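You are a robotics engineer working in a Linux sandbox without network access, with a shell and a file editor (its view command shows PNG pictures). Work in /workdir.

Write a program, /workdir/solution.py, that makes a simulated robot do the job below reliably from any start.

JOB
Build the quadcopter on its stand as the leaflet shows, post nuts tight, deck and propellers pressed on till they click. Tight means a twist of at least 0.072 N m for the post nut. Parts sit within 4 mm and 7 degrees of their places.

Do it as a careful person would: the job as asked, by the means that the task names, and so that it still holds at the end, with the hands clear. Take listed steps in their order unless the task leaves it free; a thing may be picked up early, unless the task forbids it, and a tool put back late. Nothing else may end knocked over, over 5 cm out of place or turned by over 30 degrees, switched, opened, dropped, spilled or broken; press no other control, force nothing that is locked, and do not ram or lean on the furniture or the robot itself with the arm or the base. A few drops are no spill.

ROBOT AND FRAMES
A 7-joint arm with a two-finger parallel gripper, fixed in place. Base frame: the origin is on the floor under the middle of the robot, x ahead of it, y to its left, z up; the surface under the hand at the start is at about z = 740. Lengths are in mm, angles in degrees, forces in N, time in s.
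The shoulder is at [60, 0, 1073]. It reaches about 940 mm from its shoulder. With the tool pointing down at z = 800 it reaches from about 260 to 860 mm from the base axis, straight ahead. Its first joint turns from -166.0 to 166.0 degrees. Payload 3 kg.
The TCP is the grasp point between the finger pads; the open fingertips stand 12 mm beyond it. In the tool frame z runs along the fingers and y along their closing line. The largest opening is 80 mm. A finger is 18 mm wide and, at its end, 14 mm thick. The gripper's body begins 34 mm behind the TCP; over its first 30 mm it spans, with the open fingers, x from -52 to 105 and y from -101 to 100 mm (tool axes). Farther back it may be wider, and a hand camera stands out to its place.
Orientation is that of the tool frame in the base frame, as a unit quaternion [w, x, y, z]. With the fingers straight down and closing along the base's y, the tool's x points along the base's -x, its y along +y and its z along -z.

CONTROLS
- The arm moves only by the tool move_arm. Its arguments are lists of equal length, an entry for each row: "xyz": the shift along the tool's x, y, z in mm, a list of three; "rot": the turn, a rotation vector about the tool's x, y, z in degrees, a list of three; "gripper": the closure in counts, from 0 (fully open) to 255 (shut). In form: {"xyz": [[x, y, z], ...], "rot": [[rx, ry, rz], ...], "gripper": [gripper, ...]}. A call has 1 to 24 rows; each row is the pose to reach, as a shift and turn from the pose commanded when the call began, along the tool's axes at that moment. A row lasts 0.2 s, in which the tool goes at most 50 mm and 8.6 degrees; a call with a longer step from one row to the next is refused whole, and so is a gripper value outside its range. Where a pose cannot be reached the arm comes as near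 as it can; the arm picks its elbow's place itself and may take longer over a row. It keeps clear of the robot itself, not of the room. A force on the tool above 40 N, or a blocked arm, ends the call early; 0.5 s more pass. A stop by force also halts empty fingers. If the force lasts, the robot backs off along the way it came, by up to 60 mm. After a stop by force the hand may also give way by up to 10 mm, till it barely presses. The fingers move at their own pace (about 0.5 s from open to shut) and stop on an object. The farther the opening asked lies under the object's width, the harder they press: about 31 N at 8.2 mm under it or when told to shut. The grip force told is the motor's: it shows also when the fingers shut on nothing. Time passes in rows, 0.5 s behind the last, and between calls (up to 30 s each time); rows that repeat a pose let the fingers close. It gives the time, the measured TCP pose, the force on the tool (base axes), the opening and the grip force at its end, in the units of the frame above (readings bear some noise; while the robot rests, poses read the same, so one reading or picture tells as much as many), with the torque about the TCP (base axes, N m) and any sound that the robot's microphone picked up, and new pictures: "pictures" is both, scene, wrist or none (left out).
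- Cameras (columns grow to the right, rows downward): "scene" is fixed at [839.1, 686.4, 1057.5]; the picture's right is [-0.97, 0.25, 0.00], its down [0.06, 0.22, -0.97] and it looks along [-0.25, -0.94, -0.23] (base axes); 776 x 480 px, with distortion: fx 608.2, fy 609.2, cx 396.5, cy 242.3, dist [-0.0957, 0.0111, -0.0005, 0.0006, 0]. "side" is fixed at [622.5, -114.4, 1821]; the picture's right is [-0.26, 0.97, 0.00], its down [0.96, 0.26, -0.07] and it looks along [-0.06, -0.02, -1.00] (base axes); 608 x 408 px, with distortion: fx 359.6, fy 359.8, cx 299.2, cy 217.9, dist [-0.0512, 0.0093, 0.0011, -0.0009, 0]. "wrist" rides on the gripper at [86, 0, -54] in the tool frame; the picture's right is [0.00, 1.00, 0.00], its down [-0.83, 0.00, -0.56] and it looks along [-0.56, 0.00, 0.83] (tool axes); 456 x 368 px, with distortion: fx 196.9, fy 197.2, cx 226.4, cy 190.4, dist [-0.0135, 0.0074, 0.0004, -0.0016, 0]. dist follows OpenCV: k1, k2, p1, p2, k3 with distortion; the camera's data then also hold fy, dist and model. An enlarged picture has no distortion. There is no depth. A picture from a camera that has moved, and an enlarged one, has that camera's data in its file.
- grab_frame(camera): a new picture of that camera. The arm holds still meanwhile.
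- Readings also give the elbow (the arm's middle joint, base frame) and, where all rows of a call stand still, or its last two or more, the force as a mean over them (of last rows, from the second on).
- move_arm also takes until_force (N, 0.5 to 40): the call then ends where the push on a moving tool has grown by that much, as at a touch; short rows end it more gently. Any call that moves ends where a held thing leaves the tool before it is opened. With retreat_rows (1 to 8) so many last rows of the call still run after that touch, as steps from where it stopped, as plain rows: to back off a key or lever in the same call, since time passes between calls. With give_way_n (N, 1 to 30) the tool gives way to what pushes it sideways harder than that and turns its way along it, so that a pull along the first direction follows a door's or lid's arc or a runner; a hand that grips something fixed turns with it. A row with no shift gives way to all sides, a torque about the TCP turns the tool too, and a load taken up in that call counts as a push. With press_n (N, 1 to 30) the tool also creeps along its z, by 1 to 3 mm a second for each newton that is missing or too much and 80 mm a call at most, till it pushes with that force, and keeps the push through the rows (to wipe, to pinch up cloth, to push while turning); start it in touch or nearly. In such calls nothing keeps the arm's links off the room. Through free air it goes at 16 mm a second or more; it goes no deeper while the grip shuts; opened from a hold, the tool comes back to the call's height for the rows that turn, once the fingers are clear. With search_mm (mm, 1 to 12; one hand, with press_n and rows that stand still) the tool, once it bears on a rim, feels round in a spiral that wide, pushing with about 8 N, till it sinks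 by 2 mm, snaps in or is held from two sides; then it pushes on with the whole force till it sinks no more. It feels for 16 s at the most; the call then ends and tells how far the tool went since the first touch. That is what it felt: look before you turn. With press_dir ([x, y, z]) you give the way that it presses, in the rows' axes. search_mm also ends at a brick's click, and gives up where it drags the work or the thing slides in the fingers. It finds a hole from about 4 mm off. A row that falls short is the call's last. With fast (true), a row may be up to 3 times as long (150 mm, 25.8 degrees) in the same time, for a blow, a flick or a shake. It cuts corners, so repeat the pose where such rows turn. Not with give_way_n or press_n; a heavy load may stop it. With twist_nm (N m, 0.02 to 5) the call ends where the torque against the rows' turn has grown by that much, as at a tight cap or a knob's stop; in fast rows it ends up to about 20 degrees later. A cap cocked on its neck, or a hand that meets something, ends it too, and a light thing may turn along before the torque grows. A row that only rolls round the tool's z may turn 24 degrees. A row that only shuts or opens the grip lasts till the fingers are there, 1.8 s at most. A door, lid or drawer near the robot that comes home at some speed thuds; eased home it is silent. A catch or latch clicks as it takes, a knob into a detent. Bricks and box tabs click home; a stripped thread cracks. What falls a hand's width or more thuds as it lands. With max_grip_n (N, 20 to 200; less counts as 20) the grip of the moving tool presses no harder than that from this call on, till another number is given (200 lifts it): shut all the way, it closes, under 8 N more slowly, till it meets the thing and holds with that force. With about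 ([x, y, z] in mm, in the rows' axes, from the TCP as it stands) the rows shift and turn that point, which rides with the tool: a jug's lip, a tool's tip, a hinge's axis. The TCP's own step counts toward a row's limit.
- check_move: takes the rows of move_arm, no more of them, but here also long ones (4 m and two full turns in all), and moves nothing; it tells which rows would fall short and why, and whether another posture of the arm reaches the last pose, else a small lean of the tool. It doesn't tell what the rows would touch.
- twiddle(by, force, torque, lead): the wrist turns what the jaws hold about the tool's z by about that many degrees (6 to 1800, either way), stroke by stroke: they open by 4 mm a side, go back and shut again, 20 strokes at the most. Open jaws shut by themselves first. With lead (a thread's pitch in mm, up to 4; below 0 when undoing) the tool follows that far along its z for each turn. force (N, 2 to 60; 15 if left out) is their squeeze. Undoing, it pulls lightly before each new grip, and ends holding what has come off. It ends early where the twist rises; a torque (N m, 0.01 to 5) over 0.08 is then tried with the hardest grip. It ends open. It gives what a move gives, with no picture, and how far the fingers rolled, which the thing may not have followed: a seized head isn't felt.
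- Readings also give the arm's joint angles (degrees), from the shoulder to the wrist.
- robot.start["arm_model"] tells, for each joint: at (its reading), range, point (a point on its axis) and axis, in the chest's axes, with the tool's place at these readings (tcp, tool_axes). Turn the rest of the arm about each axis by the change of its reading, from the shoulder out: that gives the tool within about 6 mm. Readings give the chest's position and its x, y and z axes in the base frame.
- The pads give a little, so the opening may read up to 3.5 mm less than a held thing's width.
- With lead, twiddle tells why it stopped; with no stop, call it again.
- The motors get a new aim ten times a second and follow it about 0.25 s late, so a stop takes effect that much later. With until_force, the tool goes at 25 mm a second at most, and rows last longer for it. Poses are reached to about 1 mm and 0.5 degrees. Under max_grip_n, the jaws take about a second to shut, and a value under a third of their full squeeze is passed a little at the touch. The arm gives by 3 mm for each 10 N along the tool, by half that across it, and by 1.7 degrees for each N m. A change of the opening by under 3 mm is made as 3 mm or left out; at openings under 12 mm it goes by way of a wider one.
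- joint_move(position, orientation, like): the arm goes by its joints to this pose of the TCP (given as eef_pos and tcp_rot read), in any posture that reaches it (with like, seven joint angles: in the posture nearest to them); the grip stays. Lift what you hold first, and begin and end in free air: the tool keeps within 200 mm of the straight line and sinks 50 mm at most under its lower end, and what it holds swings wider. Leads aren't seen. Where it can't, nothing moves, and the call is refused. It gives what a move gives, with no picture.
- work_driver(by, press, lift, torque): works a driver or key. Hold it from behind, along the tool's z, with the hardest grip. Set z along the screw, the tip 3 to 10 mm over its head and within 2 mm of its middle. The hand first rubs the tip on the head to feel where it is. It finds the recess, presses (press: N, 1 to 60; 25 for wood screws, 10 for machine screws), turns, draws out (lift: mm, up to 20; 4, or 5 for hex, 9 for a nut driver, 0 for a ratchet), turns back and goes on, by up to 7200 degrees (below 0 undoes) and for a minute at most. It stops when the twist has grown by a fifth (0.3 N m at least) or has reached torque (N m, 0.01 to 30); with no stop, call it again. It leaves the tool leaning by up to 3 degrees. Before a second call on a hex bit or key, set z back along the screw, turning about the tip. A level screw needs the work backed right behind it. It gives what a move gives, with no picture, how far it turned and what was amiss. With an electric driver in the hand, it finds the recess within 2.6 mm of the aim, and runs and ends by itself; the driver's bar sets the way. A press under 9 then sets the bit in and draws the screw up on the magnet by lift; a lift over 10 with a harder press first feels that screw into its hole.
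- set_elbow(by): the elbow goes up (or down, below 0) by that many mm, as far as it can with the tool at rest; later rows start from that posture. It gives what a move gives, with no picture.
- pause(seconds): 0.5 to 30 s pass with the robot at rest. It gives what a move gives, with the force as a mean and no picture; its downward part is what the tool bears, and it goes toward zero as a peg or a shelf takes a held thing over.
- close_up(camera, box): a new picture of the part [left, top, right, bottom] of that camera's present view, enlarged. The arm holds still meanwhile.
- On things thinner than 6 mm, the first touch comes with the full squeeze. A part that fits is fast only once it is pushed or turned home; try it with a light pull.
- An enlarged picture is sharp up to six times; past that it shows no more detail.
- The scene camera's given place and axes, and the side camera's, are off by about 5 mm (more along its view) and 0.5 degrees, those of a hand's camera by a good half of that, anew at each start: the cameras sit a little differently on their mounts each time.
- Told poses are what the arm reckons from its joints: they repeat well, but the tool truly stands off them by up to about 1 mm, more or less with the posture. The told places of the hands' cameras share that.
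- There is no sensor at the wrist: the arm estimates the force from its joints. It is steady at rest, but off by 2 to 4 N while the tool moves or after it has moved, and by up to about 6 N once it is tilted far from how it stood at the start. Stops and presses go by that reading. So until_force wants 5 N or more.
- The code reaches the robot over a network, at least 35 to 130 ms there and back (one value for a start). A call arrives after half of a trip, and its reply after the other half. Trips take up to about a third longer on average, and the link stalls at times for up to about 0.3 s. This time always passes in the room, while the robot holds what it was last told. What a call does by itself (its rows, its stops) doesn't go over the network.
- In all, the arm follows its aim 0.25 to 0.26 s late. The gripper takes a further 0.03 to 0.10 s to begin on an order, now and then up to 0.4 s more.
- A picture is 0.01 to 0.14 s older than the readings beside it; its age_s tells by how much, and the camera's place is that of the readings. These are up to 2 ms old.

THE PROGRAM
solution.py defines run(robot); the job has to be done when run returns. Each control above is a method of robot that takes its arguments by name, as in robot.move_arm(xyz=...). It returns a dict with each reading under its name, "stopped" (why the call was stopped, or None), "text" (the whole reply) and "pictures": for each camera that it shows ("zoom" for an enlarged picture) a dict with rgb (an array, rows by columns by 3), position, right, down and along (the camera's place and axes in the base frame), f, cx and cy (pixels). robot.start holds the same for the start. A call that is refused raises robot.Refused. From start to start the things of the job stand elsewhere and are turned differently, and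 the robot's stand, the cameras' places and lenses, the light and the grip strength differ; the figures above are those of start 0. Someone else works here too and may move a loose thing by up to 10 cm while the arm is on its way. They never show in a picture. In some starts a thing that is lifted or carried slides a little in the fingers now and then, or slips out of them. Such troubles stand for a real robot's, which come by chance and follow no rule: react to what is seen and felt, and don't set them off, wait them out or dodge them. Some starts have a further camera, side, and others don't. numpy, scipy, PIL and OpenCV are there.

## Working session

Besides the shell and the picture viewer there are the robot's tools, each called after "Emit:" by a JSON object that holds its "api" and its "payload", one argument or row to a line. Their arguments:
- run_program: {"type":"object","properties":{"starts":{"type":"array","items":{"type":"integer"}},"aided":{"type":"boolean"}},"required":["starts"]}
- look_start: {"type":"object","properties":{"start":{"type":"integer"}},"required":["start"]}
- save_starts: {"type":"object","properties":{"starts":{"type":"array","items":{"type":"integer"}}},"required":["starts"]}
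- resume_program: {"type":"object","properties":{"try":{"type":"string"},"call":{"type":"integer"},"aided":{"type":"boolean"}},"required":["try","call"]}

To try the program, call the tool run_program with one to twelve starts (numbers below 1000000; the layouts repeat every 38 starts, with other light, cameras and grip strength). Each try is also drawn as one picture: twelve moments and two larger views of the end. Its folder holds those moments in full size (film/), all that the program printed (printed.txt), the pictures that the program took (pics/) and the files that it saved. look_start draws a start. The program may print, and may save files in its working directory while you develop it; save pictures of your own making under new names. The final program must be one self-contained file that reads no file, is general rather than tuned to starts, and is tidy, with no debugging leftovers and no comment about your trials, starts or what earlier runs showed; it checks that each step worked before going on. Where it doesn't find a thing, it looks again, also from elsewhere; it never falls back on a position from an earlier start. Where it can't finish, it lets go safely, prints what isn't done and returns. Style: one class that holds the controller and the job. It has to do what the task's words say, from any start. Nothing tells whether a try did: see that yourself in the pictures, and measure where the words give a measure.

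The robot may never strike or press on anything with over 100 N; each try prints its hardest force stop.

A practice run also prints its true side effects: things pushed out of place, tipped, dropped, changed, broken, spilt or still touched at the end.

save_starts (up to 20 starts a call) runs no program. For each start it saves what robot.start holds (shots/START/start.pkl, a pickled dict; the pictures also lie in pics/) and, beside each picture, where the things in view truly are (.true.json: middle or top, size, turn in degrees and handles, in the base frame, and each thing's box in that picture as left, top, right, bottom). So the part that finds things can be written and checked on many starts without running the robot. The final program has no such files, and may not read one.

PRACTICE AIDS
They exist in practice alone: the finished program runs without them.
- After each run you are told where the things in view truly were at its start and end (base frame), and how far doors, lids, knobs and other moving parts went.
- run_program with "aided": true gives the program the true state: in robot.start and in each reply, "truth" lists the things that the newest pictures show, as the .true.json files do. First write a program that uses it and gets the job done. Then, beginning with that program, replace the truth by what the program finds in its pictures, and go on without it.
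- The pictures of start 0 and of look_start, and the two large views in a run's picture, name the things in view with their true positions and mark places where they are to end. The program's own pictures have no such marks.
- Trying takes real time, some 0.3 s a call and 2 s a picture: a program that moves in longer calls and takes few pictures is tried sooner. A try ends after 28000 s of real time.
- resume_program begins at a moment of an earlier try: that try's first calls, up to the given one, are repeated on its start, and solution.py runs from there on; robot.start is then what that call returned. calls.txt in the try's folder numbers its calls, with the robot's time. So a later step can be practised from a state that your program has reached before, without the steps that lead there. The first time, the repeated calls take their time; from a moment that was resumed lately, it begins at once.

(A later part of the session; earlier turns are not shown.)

```bash
cd /workdir; cat dev/p1.py dev/p2.py
```

```text
"""Builds the quadcopter on its stand, step by step as the leaflet shows.

The hand camera finds the parts by colour and measures them by fitting the edges of
simple solid models to enlarged pictures. Lengths are in mm, angles in degrees.
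"""
import contextlib
import itertools

import cv2
import numpy as np
from scipy.ndimage import binary_opening
from scipy.spatial import ConvexHull, cKDTree
from scipy.spatial.transform import Rotation


# ---------------------------------------------------------------- poses

def pose(x=0.0, y=0.0, z=0.0, yaw=0.0, pitch=0.0, roll=0.0):
    """A 4 x 4 pose from a place and three turns."""
    T = np.eye(4)
    T[:3, :3] = Rotation.from_euler("ZYX", [yaw, pitch, roll], degrees=True).as_matrix()
    T[:3, 3] = x, y, z
    return T


def nudge(step):
    """A pose from a shift and a rotation vector."""
    T = np.eye(4)
    T[:3, :3] = cv2.Rodrigues(np.radians(np.asarray(step[3:6], float)))[0]
    T[:3, 3] = step[:3]
    return T


def step_of(T):
    """The shift and rotation vector of a pose."""
    return np.r_[T[:3, 3], Rotation.from_matrix(T[:3, :3]).as_rotvec(degrees=True)]


def raised(T, height):
    return pose(z=height) @ T


def apply(T, points):
    return np.asarray(points, float) @ T[:3, :3].T + T[:3, 3]


def yaw_of(T):
    """The heading of a pose, read from its y axis."""
    return np.degrees(np.arctan2(-T[0, 1], T[1, 1]))


def slant_of(direction):
    """The angle between a direction and the vertical."""
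    return np.degrees(np.arctan2(np.hypot(direction[0], direction[1]), abs(direction[2])))


def wrap(angle):
    return (angle + 180.0) % 360.0 - 180.0


def project(view, points):
    """Pixels of points that are given in the camera's axes."""
    return points[..., :2] / np.maximum(points[..., 2:], 1.0) * view["f"] + view["centre"]


inv, norm = np.linalg.inv, np.linalg.norm


# ---------------------------------------------------------------- shapes: lists of (corners, colour) of convex solids

def prism(outline, z0, z1, colour):
    return [(np.array([(x, y, z) for x, y in outline for z in (z0, z1)], float), colour)]


def box(x0, x1, y0, y1, z0, z1, colour):
    return prism([(x0, y0), (x1, y0), (x1, y1), (x0, y1)], z0, z1, colour)


def slab(half_x, half_y, z0, z1, colour, x=0.0, y=0.0):
    return box(x - half_x, x + half_x, y - half_y, y + half_y, z0, z1, colour)


def lathe(profile, colour, x=0.0, y=0.0):
    """A round solid from (radius, z) pairs."""
    turn = np.radians(np.arange(0, 360, 18))
    return [(np.array([(x + r * np.cos(a), y + r * np.sin(a), z) for r, z in profile for a in turn]), colour)]


def disc(radius, z, colour, x=0.0, y=0.0):
    """A flat round mark, such as the mouth of a hole."""
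    return lathe([(radius, z), (radius, z + 0.04)], colour, x, y)


def bar(section, half_length, colour):
    """A bar along y from its (x, z) section."""
    return [(np.array([(x, y, z) for x, z in section for y in (-half_length, half_length)], float), colour)]


def guide(gap, thickness, half_length, z0, z1, colour):
    """An upright wall at x = gap whose top flares outward."""
    far, knee = gap + thickness, z1 - 3.2
    return (bar([(gap, z0), (far, z0), (far, knee), (gap, knee)], half_length, colour)
            + bar([(gap, knee), (far, knee), (gap + 1.9 + min(thickness, 3), z1), (gap + 1.9, z1)],
                  half_length, colour))


def rounded(half_x, half_y, z0, z1, radius, colour, all_round=True):
    """A box with round upright edges, or with all edges round."""
    turn = np.radians(np.arange(0, 91, 22.5))
    points = []
    for lean in turn if all_round else [0.0]:
        r, drop = radius * np.cos(lean), radius * (1 - np.sin(lean)) * all_round
        points += [(sx * (half_x - radius + r * np.cos(a)), sy * (half_y - radius + r * np.sin(a)), z)
                   for a in turn for sx in (-1, 1) for sy in (-1, 1) for z in (z0 + drop, z1 - drop)]
    return [(np.unique(np.round(points, 6), axis=0), colour)]


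def moved(T, solids):
    return [(apply(T, points), colour) for points, colour in solids]


def around(yaws, solids):
    return [solid for yaw in yaws for solid in moved(pose(yaw=yaw), solids)]


ENDS, SIDES, QUARTERS = (0, 180), (90, 270), (0, 90, 180, 270)


def stand_shape():
    shape = slab(101.7, 101.7, 0, 7, "wood") + slab(57.8, 16.8, 7, 19, "wood")
    cradle = {colour: slab(11.7, 11.7, 7, 22, colour, x=113.2)
              + moved(pose(x=84), around(SIDES, guide(7.8, 3, 4.9, 7, 28.5, colour))) for colour in ("red", "grey")}
    shape += around((45, 315), cradle["red"]) + around((135, 225), cradle["grey"])
    shape += around(ENDS, guide(62.4, 3, 7.9, 7, 26, "wood"))
    return shape + around(ENDS, moved(pose(x=52), around(SIDES, guide(28.6, 3, 4.9, 7, 26, "wood"))))


def plate_shape():
    pocket = around(ENDS, guide(9.9, 1.9, 13.5, 3, 9, "teal")) + around(SIDES, guide(9.9, 1.9, 9.9, 3, 11.2, "teal"))
    return (rounded(61.85, 27.9, 0, 3, 5, "black", False) + moved(pose(x=48), pocket)
            + slab(8, 9.95, 3, 4.5, "green", x=-48.1) + slab(4, 4, 4.5, 5.1, "black", x=-48.1)
            + around(QUARTERS, lathe([(2.05, 3), (2.05, 18), (1.1, 19.2)], None, 20, 20)
                     + lathe([(1.45, 3), (1.45, 6.8), (0.85, 7.8)], None, 10, 10)))


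def arm_shape(colour):
    return (box(-49.3, 54.8, -6.95, 6.95, 0, 4.1, "black") + disc(1.95, 4.1, None, -44.1) + disc(2.35, 4.1, None, -29.9)
            + slab(7, 7.1, 0, 6.1, colour) + lathe([(14, 0), (14, 4.1)], "black", 54.9)
            + lathe([(13.6, 6), (13.6, 20.3), (12.35, 21.8)], colour, 54.9)
            + lathe([(1.95, 21.8), (1.95, 29.3), (1, 30.8)], None, 54.9))


def power_shape():
    return (slab(26.95, 26.95, 0, 2.9, "blue") + slab(9, 9, 2.9, 4.7, None)
            + around(QUARTERS, disc(4.3, 2.9, None, 20, 20) + disc(2.4, 2.9, None, 20, 20)))


def autopilot_shape():
    return (slab(26.9, 26.9, 0, 3, "green") + slab(7, 7, 3, 4, "black", x=-6) + box(-26, -19, -12, 12, 3, 6.1, "white")
            + prism([(25.2, 0), (12.8, 11.4), (12.8, -11.4)], 3, 3.04, "white")
            + box(3.8, 12.8, -4.2, 4.2, 3, 3.04, "white")
            + around(QUARTERS, lathe([(4.55, 3), (4.55, 6.75)], "black", 20, 20) + disc(2.4, 6.75, None, 20, 20)))


def deck_shape():
    end, side = (bar([(gap, 3.5), (gap + 3.15, 3.5), (gap + 3.15, top), (gap + 1.85, top), (gap, top - 3.5)],
                     half_length, "teal")
                 for gap, half_length, top in ((30.3, 16.9, 11.7), (13.5, 30.8, 15.9)))
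    return (slab(33.8, 25.95, 0, 3.5, "teal") + around(QUARTERS, disc(2.6, 3.5, None, 20, 20))
            + around(ENDS, end) + around(SIDES, side))


def nut_shape():
    return (lathe([(6.5, 0), (7, 0.5), (7, 15.4), (6.5, 15.9)], "brass") + moved(pose(roll=180), disc(2, 0, None))
            + lathe([(1.8, 15.9), (1.8, 26.8), (0.8, 28.1)], "steel"))


def camera_shape():
    return (rounded(9.55, 9.55, 0, 21.9, 1.5, "white")
            + moved(pose(z=14.4, pitch=90), lathe([(6.4, 9.5), (6.4, 17.5), (5.4, 18.5)], "black")))


def battery_shape():
    return rounded(29.7, 13.1, 0, 25.9, 2.5, "brass") + slab(25.9, 9.9, 25.9, 25.94, "label")


def propeller_shape(colour, hand):
    sections = [[(r, side * half, 6.1 + hand * side * half * twist + face) for side in (-1, 1) for face in (-0.4, 0.4)]
                for r, half, twist in [(6.5, 3.3, 0.45), (20, 6.1, 0.55), (35, 7.7, 0.42), (48, 6.9, 0.3),
                                       (57, 5.2, 0.22), (63.3, 1.8, 0.16)]]
    blade = [(np.array(a + b), colour) for a, b in zip(sections, sections[1:])]
    return lathe([(7, 0), (7, 11.4), (5.7, 13.6)], colour) + around(ENDS, blade)


def finger_shape(opening):
    """Both fingers and the body behind them, in the tool's axes."""
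    finger = (bar([(0, -6), (14, -6), (14, 12), (0, 12)], 9, None)
              + bar([(7, -6), (14, -6), (26, -24), (26, -34), (15, -34), (15, -20)], 10.5, None))
    return around(SIDES, moved(pose(x=opening / 2), finger)) + slab(23, 102, -60, -33, None)


def pads_model():
    """The crisp edges of the black pads on the wide open fingers, in the tool's axes."""
    edges = edges_of(around(ENDS, box(-8.74, 8.74, 40, 49.39, -4.63, 10.6, None)), 0.5)
    x, y = edges["points"][:, 0], np.abs(edges["points"][:, 1])
    crisp = (y > 42) & ((x > 8.7) | (y < 46.5))
    return {**{key: values[crisp] for key, values in edges.items()}, "hulls": []}


def crossing(planes, points, rays, margin=0.0):
    """Where rays from points enter and leave a convex solid that is grown by a margin."""
    rate = rays @ planes[:, :3].T
    t = (margin - points @ planes[:, :3].T - planes[:, 3]) / np.where(np.abs(rate) < 1e-9, 1e-9, rate)
    return np.where(rate <= -1e-9, t, -1e9).max(1), np.where(rate > -1e-9, t, 1e9).min(1)


def planes_of(solids):
    return [np.unique(np.round(ConvexHull(points).equations, 5), axis=0) for points, _ in solids]


def hidden(hulls, points, eye, margin):
    """Which points an eye cannot see behind some solids."""
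    covered = np.zeros(len(points), bool)
    for planes in hulls:
        enter, leave = crossing(planes, points, eye - points, margin)
        covered |= np.maximum(enter, 0) < np.minimum(leave, 1)
    return covered


def edges_of(solids, spacing):
    """Points along the edges of a shape, with the edges' directions and their two faces. Flush seams are left out."""
    hulls, kept = planes_of(solids), []
    for points, colour in solids:
        hull, rows = ConvexHull(points), []
        mark = np.ptp(points, axis=0).min() < 0.1
        for i, (corners, neighbours) in enumerate(zip(hull.simplices, hull.neighbors)):
            for k, j in enumerate(neighbours):
                n1, n2 = hull.equations[i, :3], hull.equations[j, :3]
                a, b = points[np.delete(corners, k)]
                length = norm(b - a)
                if j < i or n1 @ n2 > 0.9999 or length < 0.2:
                    continue
                count = max(1, round(length / spacing))
                rows += [[*(a + t * (b - a)), *((b - a) / length), *n1, *n2, length / count / spacing / (1 + mark)]
                         for t in (np.arange(count) + 0.5) / count]
        rows = np.array(rows)
        for planes, (other, shade) in zip(hulls, solids):
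            for a, b in ((6, 9), (9, 6)) if other is not points and shade == colour else ():
                beyond = rows[:, :3] + 0.25 * rows[:, a:a + 3]
                under, over = ((beyond + lift * rows[:, b:b + 3]) @ planes[:, :3].T + planes[:, 3]
                               for lift in (-0.2, 0.3))
                rows = rows[(under.max(1) > 0) | (over.max(1) < 0)]
        kept.append(rows)
    rows = np.vstack(kept)
    return {"points": rows[:, :3], "along": rows[:, 3:6], "n1": rows[:, 6:9], "n2": rows[:, 9:12],
            "weight": rows[:, 12]}


def skin_of(solids, cell):
    """A shape from above, on a grid: its top points, their colours, and a ring of points just outside it."""
    corners = np.vstack([points for points, _ in solids])
    xs, ys = (np.arange(corners[:, k].min() - 4.5 * cell, corners[:, k].max() + 5 * cell, cell) for k in (0, 1))
    grid = np.array([(x, y, 0.0) for x in xs for y in ys])
    top, colours = np.full(len(grid), -1e9), np.full(len(grid), None)
    for planes, (_, colour) in zip(planes_of(solids), solids):
        enter, leave = crossing(planes, grid, np.array([[0.0, 0.0, 1.0]]))
        over = (enter < leave) & (leave > top - 0.01)
        top[over], colours[over] = leave[over], colour
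    inside = top > -1e9
    away = cv2.distanceTransform((~inside).reshape(len(xs), -1).astype(np.uint8), cv2.DIST_L2, 3).ravel()
    grid[:, 2] = np.where(inside, top, np.median(top[inside]))
    return grid[inside], colours[inside], grid[(away > 1.8) & (away < 3.2)]


def model_of(solids, spacing=1.5):
    """All that the vision and the tests for room need to know of a shape."""
    model = edges_of(solids, spacing)
    thick = [solid for solid in solids if np.ptp(solid[0], axis=0).min() > 0.1]
    cloud = np.vstack([skin_of(thick, 2 * spacing)[0], edges_of(thick, 1.5)["points"]])
    cloud = cloud[np.unique(np.floor(cloud / 2.25), axis=0, return_index=True)[1]]
    corners = np.vstack([points for points, _ in solids])
    return {**model, "solids": solids, "hulls": planes_of(thick), "cloud": cloud,
            "corners": corners, "middle": (corners.min(0) + corners.max(0)) / 2}


def pattern_of(solids, cell):
    """Points at which a shape shows its colours from above, and points beside it that should not show them."""
    points, colours, ring = skin_of(solids, cell)
    names = sorted({c for c in colours if c}, key=lambda name: -np.sum(colours == name))
    groups = {name: points[colours == name] for name in names}
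    weights = np.array([len(group) for group in groups.values()]) ** 0.5
    others = np.vstack([ring, points[colours != names[0]]])
    depth = norm(groups[names[0]][:, None, :2] - others[None, :, :2], axis=2).min(1)
    mixed = np.random.default_rng(0).permutation
    return {"groups": {name: mixed(group)[:70] for name, group in groups.items()}, "weights": weights / weights.sum(),
            "ring": mixed(ring)[:70], "anchor": groups[names[0]][depth.argmax()], "cell": cell,
            "middle": (points.min(0) + points.max(0)) / 2}


def span_of(image, least=300):
    """The convex outline of the large patches of a map, filled."""
    _, labels, stats, _ = cv2.connectedComponentsWithStats(image.astype(np.uint8))
    cells = np.argwhere(image & (stats[labels, cv2.CC_STAT_AREA] > least))[:, ::-1]
    span = np.zeros(image.shape, np.uint8)
    if len(cells):
        cv2.fillConvexPoly(span, cv2.convexHull(cells.astype(np.int32)), 1)
    return span > 0


def grown(image, cells):
    """A map grown, or shrunk, by some cells."""
    change = cv2.dilate if cells > 0 else cv2.erode
    return change(image.astype(np.uint8), np.ones((2 * abs(cells) + 1,) * 2, np.uint8)) > 0


def grips(width, tips, xs=(0,), yaws=ENDS, leans=(0,)):
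    """Ways to hold a part, as (tool pose in its axes, width). tips are heights of the fingers' lowest corner."""
    ways = []
    for lean, tip, x, yaw in itertools.product(leans, tips, xs, yaws):
        T = pose(yaw=yaw, pitch=lean) @ pose(pitch=180)
        T[:2, 3] = (x, 0) - apply(T, (np.clip(-0.3 * lean, -9, 9), 0, 12))[:2]
        T[2, 3] = tip - apply(T, (-9 * np.sign(lean), 0, 12))[2]
        ways.append((T, width))
    return ways


# ---------------------------------------------------------------- the robot and the kit

TABLE = 740.0
DOWN = pose(pitch=180)
TIP = np.array([0.0, 0.0, 12.0])
MAT_COLOUR = np.array([130.0, 152.0, 170.0])
# The map of the bench: cells around the stand, in the stand's axes (x to its front).
CELL = 4.0
GRID = np.mgrid[-560:400:CELL, -660:660:CELL, 0:1].transpose(1, 2, 3, 0)[:, :, 0]

# Ranges of hue, saturation and value once the picture is balanced on the blue mat.
COLOURS = {
    "red": [((342, 373), (0.33, 1), (45, 999))],
    "orange": [((13, 32), (0.6, 1), (100, 999))],
    "brass": [((36, 70), (0.55, 1), (35, 999)), ((45, 70), (0.25, 1), (50, 999))],
< truncated lines 342-694 >
...> 60]
        if len(pixels) > 500:
            order = np.argsort(pixels[:, 2] / pixels[:, 0])
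            self.gains = MAT_COLOUR / np.median(pixels[order[int(0.75 * len(order)):int(0.95 * len(order))]], axis=0)
            view["masks"] = {}

    def mask(self, view, colour):
        """Where a picture shows a colour; never on the fingers."""
        masks = view["masks"]
        if not masks:
            masks["hsv"] = cv2.cvtColor((view["smooth"] * self.gains).astype(np.float32), cv2.COLOR_RGB2HSV)
            masks["fingers"] = np.zeros(view["smooth"].shape[:2], np.uint8)
            for points, _ in finger_shape(view["width"]):
                outline = project(view, apply(inv(view["told"] @ self.mount) @ view["tool"], points))
                cv2.fillConvexPoly(masks["fingers"], cv2.convexHull(outline.astype(np.int32)), 1)
        if colour not in masks:
            hue, saturation, value = cv2.split(masks["hsv"])
            found = np.zeros(hue.shape, bool)
            for (h0, h1), (s0, s1), (v0, v1) in COLOURS[colour]:
                found |= (((hue - h0) % 360 <= h1 - h0) & (saturation >= s0) & (saturation <= s1)
                          & (value >= v0) & (value <= v1))
            masks[colour] = cv2.GaussianBlur((found & (masks["fingers"] == 0)).astype(np.float32), (0, 0), 0.8)
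        return masks[colour]

    def ground(self, view, pixels, height):
        """Where the rays of some pixels meet a level plane."""
        camera = view["told"] @ self.mount
        rays = np.c_[(pixels - view["centre"]) / view["f"], np.ones(len(pixels))] @ camera[:3, :3].T
        return camera[:3, 3] + rays * ((height - camera[2, 3]) / np.minimum(rays[:, 2], -0.05))[:, None]

    # ------------------------------------------------------------ finding by colour

    def likeness(self, pattern, view, spots, level, count=70):
        """How well a pattern fits a picture at spots (x, y of its anchor, and yaw), from 0 to 1."""
        world = inv(view["told"] @ self.mount).astype(np.float32)
        spots = np.asarray(spots, np.float32)
        cos, sin = np.cos(np.radians(spots[:, 2:])), np.sin(np.radians(spots[:, 2:]))

        def share(points, image):
            x, y, z = (points[:count] - (*pattern["anchor"][:2], -level)).astype(np.float32).T
            X, Y = spots[:, :1] + cos * x - sin * y, spots[:, 1:2] + sin * x + cos * y
            u, v, w = (row[0] * X + row[1] * Y + (row[2] * z + row[3]) for row in world[:3])
            scale = np.float32(view["f"]) / np.maximum(w, 1)
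            u, v = u * scale + np.float32(view["centre"][0]), v * scale + np.float32(view["centre"][1])
            return np.concatenate([cv2.remap(image, u[k:k + 30000], v[k:k + 30000], cv2.INTER_LINEAR).mean(1)
                                   for k in range(0, len(u), 30000)])

        inside = np.prod([(0.08 + 0.92 * share(points, self.mask(view, colour))) ** weight
                          for weight, (colour, points) in zip(pattern["weights"], pattern["groups"].items())], axis=0)
        return inside * (1 - share(pattern["ring"], self.mask(view, next(iter(pattern["groups"])))))

    def spot(self, name, view, allowed=None, most=4, known=()):
        """The best places of a pattern in a picture, apart from known things, as (likeness, pose on the table)."""
        pattern, level = self.patterns[name], self.table
        cell, anchor = pattern["cell"], pattern["anchor"]
        main_colour = self.mask(view, next(iter(pattern["groups"]))) > 0.6
        rows, columns = np.nonzero(main_colour & ~grown(self.outline(view, known), 2))
        places = self.ground(view, np.c_[columns, rows], level + anchor[2])
        if allowed is not None:
            places = places[allowed(places)]
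        places = np.unique(np.round(places[:, :2] / (1.7 * cell)), axis=0) * 1.7 * cell
        if not len(places):
            return []
        spots = np.c_[np.repeat(places, 45, axis=0), np.tile(np.arange(0, 360, 8), len(places))]
        spots = spots[np.argsort(-self.likeness(pattern, view, spots, level, 12))[:4000]]
        spots = spots[np.argsort(-self.likeness(pattern, view, spots, level))]
        middle = complex(*(pattern["middle"] - anchor)[:2])
        found = []
        while len(spots) and len(found) < most:
            middles = spots[:, 0] + 1j * spots[:, 1] + middle * np.exp(1j * np.radians(spots[:, 2]))
            found.append(max((self.polish(pattern, view, middles[0], spots[0, 2] + turn, level) for turn in QUARTERS),
                             key=lambda item: item[0]))
            spots = spots[np.abs(middles - middles[0]) > 8 * cell]
        return sorted(found, key=lambda item: -item[0])

    def polish(self, pattern, view, middle, yaw, level):
        """The best place of a pattern near a guess of its middle (as x + iy) and yaw."""
        moves = np.array(list(itertools.product((0, -1, 1), repeat=3))) * (pattern["cell"], pattern["cell"], 4)
        best, lever = np.array([middle.real, middle.imag, yaw]), complex(*(pattern["anchor"] - pattern["middle"])[:2])
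        for size in (1, 1, 1, 0.5, 0.5, 0.25):
            tries = best + size * moves
            anchors = tries[:, 0] + 1j * tries[:, 1] + lever * np.exp(1j * np.radians(tries[:, 2]))
            scores = self.likeness(pattern, view, np.c_[anchors.real, anchors.imag, tries[:, 2]], level)
            best = tries[scores.argmax()]
        return float(scores.max()), pose(*best[:2], level, best[2]) @ pose(*-pattern["middle"][:2])

    # ------------------------------------------------------------ measuring by edges

    def visible(self, model, T, view, blockers=()):
        """The edge points of a model that a picture should show. Blockers are things that may hide them."""
        camera = view["told"] @ self.mount
        local = inv(camera) @ T
        points, eye = model["points"], inv(local)[:3, 3]
        front1, front2 = (np.sum(model[key] * (eye - points), axis=1) > 0 for key in ("n1", "n2"))
        crease = np.sum(model["n1"] * model["n2"], axis=1) < 0.87
        pixels = project(view, apply(local, points))
        framed = ((pixels > 4) & (pixels < np.array(view["tone"].shape[1::-1]) - 5)).all(1)
        index = np.flatnonzero(((front1 != front2) | (front1 & crease)) & framed)
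        index = index[~hidden(model["hulls"], points[index], eye, -0.12)]
        screens = [(planes_of(finger_shape(view["width"] + 1.6)), view["tool"], 0.7)]
        screens += [(self.models[other["kind"]]["hulls"], other["pose"], -0.12) for other in blockers]
        screens += [(self.models[other["kind"]]["hulls"], other["pose"], 0.7) for other in view["held"]]
        for hulls, place, margin in screens:
            back = inv(place)
            index = index[~hidden(hulls, apply(back @ T, points[index]), apply(back, camera[:3, 3]), margin)]
        return index

    @staticmethod
    def nearest_edges(view, pixels, across, reach):
        """For each pixel, the offset along a direction to the most likely edge, and that edge's strength."""
        offsets = np.arange(-np.ceil(reach) - 2, np.ceil(reach) + 2.5)
        line = pixels[:, None] + offsets[None, :, None] * across[:, None]
        along = across[:, None, ::-1] * (1, -1)
        profile = sum(cv2.remap(view["tone"], (line + k * along).astype(np.float32), None, cv2.INTER_LINEAR,
                                borderMode=cv2.BORDER_REPLICATE) for k in (-1.5, 0, 1.5)) / 3
        slope = norm(profile[:, 2:] - profile[:, :-2], axis=2)
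        before, here, after = slope[:, :-2], slope[:, 1:-1], slope[:, 2:]
        strength = here * ((here >= before) & (here > after))
        best = np.arange(len(pixels)), (np.sqrt(strength) * np.exp(-(offsets[2:-2] / reach) ** 2)).argmax(1)
        bend = np.minimum(before[best] - 2 * here[best] + after[best], -1e-6)
        return offsets[2:-2][best[1]] + np.clip((before[best] - after[best]) / bend / 2, -0.5, 0.5), strength[best]

    def fit(self, model, T, views, slack, reaches=(2, 1.3, 0.8, 0.5, 0.35), blockers=(), play=()):
        """Fit a model's pose to the edges in pictures, within reaches that shrink from pass to pass.

        slack tells how far the pose may be off along and about its own axes. With such a play of the camera's
        mount, that is fitted too. Returns the pose and the share of the model's edges that the pictures show there.
        """
        jobs = [(view, self.visible(model, T, view, blockers)) for view in views]
        jobs = [(view, index) for view, index in jobs if len(index) > 8]
        if not jobs:
            return T, 0.0
        prior = 0.5 / np.maximum(np.r_[slack, play], 1e-3) ** 2
        total = np.zeros(len(prior))
        for reach in reaches:
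            blocks = []
            for view, index in jobs:
                local = inv(view["told"] @ self.mount) @ T
                points = apply(local, model["points"][index])
                pixels = project(view, points)
                along = project(view, points + 0.1 * model["along"][index] @ local[:3, :3].T) - pixels
                across = along[:, ::-1] * (1, -1) / (norm(along, axis=1)[:, None] + 1e-9)
                scale = view["f"] / np.median(points[:, 2])
                offset, strength = self.nearest_edges(view, pixels, across, max(2.0, reach * scale))
                pull = np.c_[across, -np.sum(across * points[:, :2], axis=1) / points[:, 2]] * view["f"] / points[:, 2:]
                own = pull @ local[:3, :3]
                rates = [own, np.radians(np.cross(model["points"][index], own))]
                rates += [-pull, -np.radians(np.cross(points, pull))] if play else []
                blocks.append((np.hstack(rates) / scale, offset / scale, model["weight"][index],
                               np.clip((strength - 0.03) / 0.15, 0, 1),
                               np.full(len(index), max(0.5 / scale, reach / 4))))
            J, miss, weight, strength, spread = (np.concatenate(column) for column in zip(*blocks))
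            step = np.zeros(len(prior))
            for loose in (2, 2, 1, 1, 1):
                trust = weight * strength / (1 + ((miss - J @ step) / spread / loose) ** 2) ** 2
                step = np.linalg.solve(J.T @ (J * trust[:, None]) + np.diag(prior),
                                       J.T @ (trust * miss) - prior * total)
            total += step
            T = T @ nudge(step)
            if play:
                self.mount = self.mount @ nudge(step[6:])
        shown = (np.abs(miss - J @ step) < 2.5 * spread) * np.minimum(2 * strength, 1)
        return T, float(weight @ shown / weight.sum())

    def best_fit(self, model, guesses, *how):
        """The fit that the pictures show best, out of those from several first guesses."""
        return max((self.fit(model, guess, *how) for guess in guesses), key=lambda item: item[1])

    # ------------------------------------------------------------ getting to know the bench

    def find_stand(self):
        """Scan the room from above until the stand shows. Returns a picture of it."""
        self.glide(raised(self.tool, max(0, TABLE + 330 - self.tool[2, 3])))
        first = np.clip(self.bearing(self.tool[:3, 3]), -25, 70)
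        bearings = sorted((-105, -65, -25, 15, 55, 95, 135), key=lambda bearing: abs(bearing - first))
        in_reach = lambda points: norm(points[:, :2] - self.shoulder[:2], axis=1) < 800
        for radius, bearing in itertools.product((480, 620), bearings):
            point = apply(pose(*self.shoulder[:2], TABLE, bearing), (radius, 0, 0))
            joints = self.posture(self.viewpoint(point, 420, bearing, 10, 18))
            if joints is None:
                continue
            with contextlib.suppress(Refusal):
                self.swing(joints)
            view = self.shoot()
            self.balance(view)
            for score, place in self.spot("stand", view, lambda p: in_reach(p) & (norm(p - point, axis=1) < 420), 1):
                if score < 0.4:
                    continue
                with contextlib.suppress(Setback):
                    self.look_down(place[:3, 3], 400, [(10, 15), (25, 0)])
                view = self.shoot(place[:3, 3], 200)
                self.balance(view)
                for score, place in self.spot("stand", view, in_reach, 1):
                    place, shown = self.fit(self.models["stand"], place, [view], (5, 5, 0, 0, 0, 3), (6, 4, 3, 2, 1.5))
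                    if score > 0.5 and shown > 0.5:
                        self.stand = place
                        return [view]
        raise Setback("the stand is not to be seen")

    def calibrate(self, views):
        """See the stand from several sides, and fit the camera's mount: its aim by that, its place by the fingers."""
        model, centre = self.models["stand"], apply(self.stand, (0, 0, 15))
        corners = apply(self.stand, model["corners"])
        for turn, distance, slant, lean in ((-95, 230, 22, 0), (-30, 300, 38, 0), (30, 210, 15, 10), (100, 240, 22, 0),
                                            (185, 220, 20, 0)):
            tool = self.viewpoint(centre, distance, self.bearing(centre) + turn, slant, lean)
            if self.posture(tool) is not None:
                self.travel(tool)
                views = views + [self.shoot(corners, 6)]
        misses = [step_of(inv(view["reading"] @ self.eye) @ view["told"]) for view in views]
        self.eye = self.eye @ nudge(np.mean(misses, axis=0))
        view = self.see_pads()
        for _ in range(3):
            self.fit_pads(view, [(0, 0, 0)])
            self.stand, shown = self.fit(model, self.stand, views, (5, 5, 5, 0.2, 0.2, 3), (5, 4, 3, 2, 1.5, 1, 0.7),
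                                         play=(0, 0, 0, 1, 1, 1))
        if shown < 0.45:
            raise Setback("the stand does not look as it should")
        self.table = self.stand[2, 3]

    def see_pads(self):
        """A picture in which the open fingers' pads stand out against the bench, and are found."""
        for away in (0, 90, 180):
            self.look_down(self.stand[:3, 3], 170, [(50, 0), (40, 0), (28, 0)], away)
            view = {**self.shoot(apply(self.tool, [(0, -50, 4), (0, 50, 4)]), 14), "width": 200}
            if self.fit_pads(view, itertools.product((-5, -2.5, 0, 2.5, 5), (-5, -2.5, 0, 2.5, 5), (-8, -4, 0, 4, 8))):
                return view
        raise Setback("the fingers do not show well")

    def fit_pads(self, view, shifts):
        """Shift the camera's mount so that the pads show where they are. Tells whether they were found."""
        camera = view["told"] @ self.mount
        guesses = [camera @ pose(*shift) @ inv(camera) @ view["tool"] for shift in shifts]
        T, shown = self.best_fit(self.models["pads"], guesses, [view], (3, 3, 3, 0.6, 0, 0.6),
                                 (2.5, 1.7, 1, 0.6, 0.4, 0.3))
        if shown > 0.8:
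            self.mount = inv(view["told"]) @ view["tool"] @ inv(T) @ camera
        return shown > 0.8
```

```bash
cd /workdir; sed -n 300,324p dev/p1.py; sed -n 1,345p dev/p2.py
```

```text
def span_of(image, least=300):
    """The convex outline of the large patches of a map, filled."""
    _, labels, stats, _ = cv2.connectedComponentsWithStats(image.astype(np.uint8))
    cells = np.argwhere(image & (stats[labels, cv2.CC_STAT_AREA] > least))[:, ::-1]
    span = np.zeros(image.shape, np.uint8)
    if len(cells):
        cv2.fillConvexPoly(span, cv2.convexHull(cells.astype(np.int32)), 1)
    return span > 0


def grown(image, cells):
    """A map grown, or shrunk, by some cells."""
    change = cv2.dilate if cells > 0 else cv2.erode
    return change(image.astype(np.uint8), np.ones((2 * abs(cells) + 1,) * 2, np.uint8)) > 0


def grips(width, tips, xs=(0,), yaws=ENDS, leans=(0,)):
    """Ways to hold a part, as (tool pose in its axes, width). tips are heights of the fingers' lowest corner."""
    ways = []
    for lean, tip, x, yaw in itertools.product(leans, tips, xs, yaws):
        T = pose(yaw=yaw, pitch=lean) @ pose(pitch=180)
        T[:2, 3] = (x, 0) - apply(T, (np.clip(-0.3 * lean, -9, 9), 0, 12))[:2]
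        T[2, 3] = tip - apply(T, (-9 * np.sign(lean), 0, 12))[2]
        ways.append((T, width))
    return ways


# ---------------------------------------------------------------- the robot and the kit

TABLE = 740.0
DOWN = pose(pitch=180)
TIP = np.array([0.0, 0.0, 12.0])
MAT_COLOUR = np.array([130.0, 152.0, 170.0])
# The map of the bench: cells around the stand, in the stand's axes (x to its front).
CELL = 4.0
GRID = np.mgrid[-560:400:CELL, -660:660:CELL, 0:1].transpose(1, 2, 3, 0)[:, :, 0]

# Ranges of hue, saturation and value once the picture is balanced on the blue mat.
COLOURS = {
    "red": [((342, 373), (0.33, 1), (45, 999))],
    "orange": [((13, 32), (0.6, 1), (100, 999))],
    "brass": [((36, 70), (0.55, 1), (35, 999)), ((45, 70), (0.25, 1), (50, 999))],
    "wood": [((24, 50), (0.28, 0.64), (70, 999))],
    "green": [((105, 163), (0.27, 1), (35, 999))],
    "teal": [((165, 197), (0.4, 1), (35, 999))],
    "blue": [((214, 250), (0.4, 1), (45, 999))],
    "mat": [((180, 240), (0.08, 0.5), (55, 999))],
    "table": [((20, 58), (0.2, 0.85), (40, 999))],
    "white": [((0, 360), (0, 0.11), (135, 999)), ((0, 120), (0, 0.2), (135, 999))],
    "grey": [((0, 360), (0, 0.25), (45, 135))],
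    "black": [((0, 360), (0, 0.26), (0, 104)), ((0, 360), (0, 0.14), (0, 140)), ((0, 360), (0, 1), (0, 34))],
    "steel": [((0, 360), (0, 0.16), (0, 999))],
    "label": [((0, 360), (0, 0.17), (0, 999)), ((0, 360), (0, 0.3), (0, 70))],
}

# The hand without its fingers, as boxes (x0, x1, y0, y1, z0, z1) in the tool's axes.
HAND = np.array([(-24, 24, -102, 102, -60, -34), (-32, 32, -104, 104, -115, -50), (-53, -24, -21, 21, -90, -44),
                 (70, 108, -16, 16, -90, -49), (24, 80, -8, 8, -105, -62), (-50, 50, -50, 50, -270, -100),
                 (-88, 0, -88, 45, -160, -108)], float)
HAND_CORNERS = np.array([corner for sides in HAND.reshape(-1, 3, 2) for corner in itertools.product(*sides)])

# An upright nut's pose in the axes of one that lies on its side.
NUT_ON_SIDE = pose(z=7, pitch=90) @ pose(z=-8)
SHAPES = {"plate": plate_shape(), "red arm": arm_shape("red"), "black arm": arm_shape("black"),
          "power board": power_shape(), "nut": nut_shape(), "lying nut": moved(NUT_ON_SIDE, nut_shape()),
          "camera": camera_shape(), "autopilot": autopilot_shape(), "deck": deck_shape(), "battery": battery_shape(),
          "white propeller": propeller_shape("white", -1), "orange propeller": propeller_shape("orange", 1)}
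COUNTS = {"red arm": 2, "black arm": 2, "nut": 4, "lying nut": 4, "white propeller": 2, "orange propeller": 2}

# For each part, by the last word of its name: the grips to fit it with, and further ones that only serve to shift it.
ROUND, LEANS = range(0, 360, 30), (0, 15, -15, 30, -28, 42)
GRIPS = {
    "plate": grips(55.8, (-3, 0.2), (0, 12, -12, 24, -24), leans=LEANS),
    "arm": grips(14.2, (1.2,), leans=LEANS),
    "board": grips(53.9, (-2.5, 0.2), (0, 8, -8), QUARTERS),
    "nut": grips(14, (4,), yaws=ROUND),
    "lying nut": grips(14, (0.8,), (4,), (0,), (45,)),
    "camera": grips(19.1, (10.2,)),
    "autopilot": grips(53.8, (-2.5, 0.2), (0, 8, -8), QUARTERS),
    "deck": grips(33.6, (5.2,)),
    "battery": grips(26.2, (13.6,), (0, 10, -10)) + grips(59.4, (13.6,), yaws=SIDES),
    "propeller": grips(14, (2,), leans=(0, 15, -15, 30)),
}
SHIFTS = {
    "plate": (grips(55.8, (-3, 0.2), (0, 24, -24, 45, -45), leans=LEANS) + grips(44.1, (6,), (20, -20), leans=LEANS)
              + [(pose(yaw=90) @ grip, width) for grip, width in grips(44.1, (6,), (20, -20), leans=LEANS)]
              + grips(27.4, (4.5,), (48,), leans=LEANS) + grips(27.4, (4.5,), (48,), SIDES, LEANS)),
    "arm": grips(27.2, (8,), (54.9,), ROUND, LEANS) + grips(14.2, (0.8,), leans=LEANS),
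    "board": grips(53.9, (-2.5, 0.2), yaws=QUARTERS, leans=LEANS),
    "nut": grips(14, (4, 9), yaws=ROUND, leans=LEANS),
    "lying nut": grips(14, (1.5, 4), (0, -5, 5), leans=LEANS) + grips(28.1, (1.5, 4), (6,), SIDES, LEANS),
    "camera": grips(19.1, (6, 13), leans=LEANS) + grips(28, (9,), (4.5,), SIDES, LEANS),
    "autopilot": grips(53.8, (-2.5, 0.2), yaws=QUARTERS, leans=LEANS),
    "deck": grips(33.6, (5.2,), (0, 15, -15), leans=LEANS) + grips(67.4, (2,), yaws=SIDES, leans=LEANS),
    "battery": grips(26.2, (10,), (0, 15, -15), leans=LEANS) + grips(59.4, (12,), yaws=SIDES, leans=LEANS),
    "propeller": grips(14, (2, 5), leans=LEANS) + grips(14, (7.9,)),
}

# How far above its seat a part first meets its guides.
ENTRY = {"plate": 7, "arm": 16, "board": 12, "nut": 9, "camera": 8.5, "autopilot": 12, "deck": 5, "battery": 12.5,
         "propeller": 8.5}
# How far above its seat a first touch may leave a part, and from how high it may be let go.
SHORT = {"nut": 6.6, "deck": 3.2, "propeller": 4.5}
DROP = {"arm": 4.5}
# How far the hand stays above a grip or a seat on its way there, and the heights over the table at which it may travel.
HOVER = 45.0
LEVELS = (0, 75, 90, 110, 140, 170, 250, 330)
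# The height of the face on which a part is pressed home.
PRESS_FACE = {"deck": 3.5, "propeller": 13.6}
# The twists asked of a nut, call by call: 0.072 N m is tight, and a weak grip may slip at the higher ones.
TWISTS = (0.1, 0.1, 0.1, 0.09, 0.082)
# The pitch of the posts' thread, and the least turn that runs a nut down.
PITCH, RUN_DOWN = 0.7, 1700
# Ways to look at a spot, as (slant of the line of sight, lean of the tool), and first guesses of how a part may lie.
AIMS = [(3, 15), (15, 10), (28, 0), (38, 0), (38, -15), (50, -25)]
LIES = [np.eye(4), pose(z=10), pose(z=5, roll=12), pose(z=5, roll=-12), pose(z=5, pitch=8), pose(z=5, pitch=-8),
        pose(z=3, roll=25), pose(z=3, roll=-25)]


def family(kind):
    return kind if kind in GRIPS else kind.split()[-1]


def guises(kind):
    """The kinds under which a part may be seen."""
    return ("lying nut", "nut") if kind.endswith("nut") else (kind,)


class Setback(Exception):
    """A step did not work out."""


class Refusal(Setback):
    """The robot would not carry out an order."""


class Stuck(Exception):
    """The job cannot go on."""


class QuadcopterBuilder:
    """The controller of the arm and its camera, and the job."""

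    def __init__(self, robot):
        self.robot = robot
        start = robot.start
        self.note(start)
        self.opening = 80.0
        arm = start["arm_model"]
        self.arm = {key: np.array(arm[key], float) for key in ("at", "range", "point", "axis")}
        self.arm["axis"] /= norm(self.arm["axis"], axis=1)[:, None]
        self.arm["point"] += start["chest position"]
        self.arm["tool"] = self.frame(np.add(arm["tcp"], start["chest position"]), arm["tool_axes"])
        self.shoulder = self.arm["point"][0]
        wide = start["pictures"]["wrist"]
        self.wide = {"f": wide["f"], "centre": np.array([wide["cx"], wide["cy"]]), "size": wide["rgb"].shape[1::-1]}
        self.eye = inv(self.tool) @ self.frame(wide["position"], [wide[k] for k in ("right", "down", "along")])
        self.mount = np.eye(4)
        self.gains = np.ones(3)
        self.models = {kind: model_of(shape) for kind, shape in SHAPES.items()}
        self.models["stand"] = model_of(stand_shape(), 3.0)
        self.patterns = {kind: pattern_of(shape, 2.0) for kind, shape in SHAPES.items()}
        self.patterns["stand"] = pattern_of(stand_shape(), 5.0)
        self.models["stack"] = model_of(plate_shape() + around(QUARTERS, moved(pose(20, 20, 10), nut_shape())))
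        self.models["leaflet"] = model_of(bar([(0, 0), (-185, 0), (-185, 260)], 210, None), 6.0)
        self.models["pads"] = pads_model()
        self.stand = None
        self.table = TABLE
        self.scenery = np.zeros((0, 3))
        self.regions = {}
        self.leaflet = None
        self.loose = []
        self.built = []
        self.held = None
        self.clicked = False
        self.balked = []

    # ------------------------------------------------------------ kinematics

    @staticmethod
    def frame(position, axes):
        T = np.eye(4)
        T[:3, :3], T[:3, 3] = Rotation.from_matrix(np.array(axes, float).T).as_matrix(), position
        return T

    def forward(self, joints):
        """The tool's pose, and a point and the axis of each joint."""
        T, points, axes = np.eye(4), [], []
        for point, axis, angle in zip(self.arm["point"], self.arm["axis"], np.radians(joints - self.arm["at"])):
            points.append(apply(T, point))
            axes.append(T[:3, :3] @ axis)
            turn = np.eye(4)
            turn[:3, :3] = cv2.Rodrigues(axis * angle)[0]
            turn[:3, 3] = point - turn[:3, :3] @ point
            T = T @ turn
        return T @ self.arm["tool"], np.array(points), np.array(axes)

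    def bearing(self, point):
        return np.degrees(np.arctan2(point[1] - self.shoulder[1], point[0] - self.shoulder[0]))

    def posture(self, goal, seed=None, spare=1.0):
        """Joint angles with the elbow up that reach a pose and keep off the joints' limits, or None."""
        low, high = (self.arm["range"] + spare * np.array([8, 6, 8, 4, 12, 8, 10])[:, None] * (1, -1)).T
        middle, free = (low[6] + high[6]) / 2, [0, 1, 3, 4, 5, 6]
        bearing = self.bearing(apply(goal, (0, 0, -200)))
        joints = np.array([bearing, 20, 0, 110, 0, 50, bearing - yaw_of(goal)]) if seed is None else seed.copy()
        for _ in range(25):
            T, points, axes = self.forward(joints)
            miss = np.r_[goal[:3, 3] - T[:3, 3], 300 * cv2.Rodrigues(goal[:3, :3] @ T[:3, :3].T)[0].ravel()]
            if norm(miss) < 0.3:
                if seed is None:
                    joints[6] = middle + wrap(joints[6] - middle)
                return joints if np.all((joints > low) & (joints < high)) else None
            J = np.c_[np.cross(axes, T[:3, 3] - points), 300 * axes].T[:, free]
            step = np.degrees(np.linalg.solve(J.T @ J + 100 * np.eye(6), J.T @ miss))
            joints[free] += step * min(1.0, 25 / np.abs(step).max())
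        return None

    # ------------------------------------------------------------ room for the hand

    def obstacles(self, but=None):
        """Points on everything that the hand must keep off."""
        things = self.loose + self.built + ([] if self.stand is None else [{"kind": "stand", "pose": self.stand}])
        return np.vstack([self.scenery] + [self.cloud(thing) for thing in things if thing is not but])

    def room(self, tool, opening, cloud, carried=False, fingers=True):
        """The gap between the hand at a pose and the nearest of some points; below zero where they meet."""
        half = opening / 2
        boxes = [HAND]
        if fingers:
            for y0, y1, x, z0, z1 in ((0, 14, 9, -34, 12), (0, 20, 10.5, -34, -6), (0, 26, 10.5, -34, -14)):
                boxes.append([(-x, x, half + y0, half + y1, z0, z1), (-x, x, -half - y1, -half - y0, z0, z1)])
        if carried and self.held:
            corners = apply(self.held["pose"], self.models[self.held["kind"]]["corners"])
            boxes.append([np.c_[corners.min(0), corners.max(0)].ravel()])
        boxes = np.vstack(boxes).reshape(-1, 3, 2)
        local = apply(inv(tool), cloud)
        gap = 30.0
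        local = local[np.all((local > boxes[..., 0].min(0) - gap) & (local < boxes[..., 1].max(0) + gap), axis=1)]
        for sides in boxes:
            near = local[local[:, 2] < sides[2, 1] + gap]
            beyond = np.maximum(sides[:, 0] - near, near - sides[:, 1])
            gap = (norm(np.maximum(beyond, 0), axis=1) + np.minimum(beyond.max(1), 0)).min(initial=gap)
        return min(gap, apply(tool, HAND_CORNERS)[:, 2].min() - self.table)

    # ------------------------------------------------------------ motion

    def note(self, reply):
        """Keep the readings of a reply."""
        w, x, y, z = reply["tcp_rot"]
        self.tool = self.frame(reply["eef_pos"], Rotation.from_quat([x, y, z, w]).as_matrix().T)
        self.joints = np.array(reply["joint angles"], float)
        self.width = reply["gripper_width"]
        self.force = np.array(reply["wrist_force"], float)
        self.rested = False
        return reply

    def command(self, name, **arguments):
        """Give an order and keep the readings. Notices a catch that takes or pops, and a part that gets away."""
        try:
            reply = self.note(getattr(self.robot, name)(**arguments))
        except self.robot.Refused as why:
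            raise Refusal(f"an order was refused: {why}")
        heard = str(reply.get("heard"))
        self.clicked = (self.clicked or "snap" in heard or "click" in heard) and "pop" not in heard
        if self.held and ("left the tool" in str(reply["stopped"]) or self.width < self.held["width"] - 5):
            held, self.held = self.held, None
            place = self.tool @ held["pose"]
            self.loose.append({"kind": held["kind"], "pose": pose(*place[:2, 3], self.table, yaw_of(place))})
            self.jaws(min(80.0, held["width"] + 5))
            raise Setback(f"the {held['kind']} slipped out of the fingers")
        return reply

    def rows(self, steps, **options):
        """One call of move_arm, through shifts and turns in the tool's axes."""
        closure = int(round(np.clip(255 * (1 - self.opening / 80), 0, 255)))
        steps = np.array(steps, float)
        return self.command("move_arm", xyz=steps[:, :3].tolist(), rot=steps[:, 3:].tolist(),
                            gripper=[closure] * len(steps), **options)

    def glide(self, goal, stride=35.0, **options):
        """Go to a pose along a straight line. With a force limit the move may end at a touch."""
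        while True:
            step = step_of(inv(self.tool) @ goal)
            count = int(max(norm(step[:3]) / stride, norm(step[3:]) / 7)) + 1
            reply = self.rows([step * (k + 1) / count for k in range(min(count, 24))], **options)
            if reply["stopped"] and "until_force" not in options:
                raise Setback("a move was stopped: " + reply["stopped"])
            if count <= 24 or reply["stopped"]:
                return reply

    def settle(self, goal, within=0.25):
        """Go to a pose and take out what is left of the error."""
        for _ in range(4):
            self.glide(goal, 20.0)
            miss = step_of(inv(self.tool) @ goal)
            if norm(miss[:3]) < within and norm(miss[3:]) < within:
                return
        if norm(miss[:3]) > 2 or norm(miss[3:]) > 2:
            raise Setback("the arm does not reach a pose")

    def jaws(self, opening):
        """Open or shut the fingers; once more if a force halts them."""
        if opening != self.opening:
            self.opening = opening
            if self.rows([np.zeros(6)] * 3)["stopped"] and opening > 0:
                self.rows([np.zeros(6)] * 3)

    def swing(self, joints):
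        """Go to a posture by the joints, in pieces that stay near a straight line; short ones with a part in hand."""
        first = self.joints.copy()
        pieces = int(np.abs(joints - first)[:6].max() / (25 if self.held else 50)) + 1
        for k in range(1, pieces + 1):
            aim = first + (joints - first) * k / pieces
            T = self.forward(aim)[0]
            x, y, z, w = Rotation.from_matrix(T[:3, :3]).as_quat()
            reply = self.command("joint_move", position=T[:3, 3].tolist(), orientation=[w, x, y, z], like=aim.tolist())
            if reply["stopped"]:
                raise Setback("a move was stopped: " + reply["stopped"])

    def is_clear(self, stops, cloud):
        """Whether the hand and what it holds keep well off some points on the way through some postures."""
        way = (joints for a, b in zip(stops, stops[1:])
               for joints in np.linspace(a, b, int(np.abs(b - a).max() / 6) + 3)[1:])
        return all(self.room(self.forward(joints)[0], self.width, cloud, carried=True) > 22 for joints in way)

    def travel(self, goal):
        """Go to a pose in free air by the lowest way that is clear; failing that, with the arm drawn up between."""
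        cloud = self.obstacles()
        for detour, level in itertools.product((False, True), LEVELS):
            start, end = (raised(T, max(0, self.table + level - T[2, 3])) for T in (self.tool, goal))
            first, last = self.posture(start, self.joints, 0.3), self.posture(end, None, 0.3)
            if first is None:
                start, first = self.tool, self.joints
            if last is None:
                continue
            drawn_up = [np.array([joints[0], 0, 0, 110, 0, 70, joints[6]]) for joints in (first, last) if detour]
            if self.is_clear([first, *drawn_up, last], cloud):
                with contextlib.suppress(Refusal):
                    if start[2, 3] > self.tool[2, 3] + 1:
                        self.glide(start)
                    for joints in [*drawn_up, last]:
                        self.swing(joints)
                    if end[2, 3] > goal[2, 3] + 1:
                        self.glide(goal)
                    return
        raise Setback("no clear way to a pose")

    # ------------------------------------------------------------ pictures

    def shoot(self, points=None, margin=0.0):
        """An enlarged picture from the hand camera of the space around some points, or of its whole view."""
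        if not self.rested:
            self.command("pause", seconds=1.0)
            self.rested = True
        size = np.array(self.wide["size"], float)
        middle, half = size / 2, size / 2
        if points is not None:
            local = apply(inv(self.tool @ self.eye @ self.mount), np.atleast_2d(points))
            pixels, spread = project(self.wide, local), margin * self.wide["f"] / np.maximum(local[:, 2:], 30)
            low, high = np.clip((pixels - spread).min(0), 0, size), np.clip((pixels + spread).max(0), 0, size)
            half = size / 2 * max(((high - low) / size).max(), 1 / 6)
            middle = np.clip((low + high) / 2, half, size - half)
        corners = [int(v) for v in (*(middle - half), *(middle + half))]
        picture = self.robot.close_up(camera="wrist", box=corners)["pictures"]["zoom"]
        told = self.frame(picture["position"], [picture[k] for k in ("right", "down", "along")])
        reading, self.tool = self.tool, told @ inv(self.eye)
        smooth = cv2.GaussianBlur(picture["rgb"].astype(np.float32), (0, 0), 0.7)
        held = [{**self.held, "pose": self.tool @ self.held["pose"]}] if self.held else []
        return {"smooth": smooth, "tone": np.log(smooth + 25), "told": told, "f": picture["f"], "masks": {},
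```

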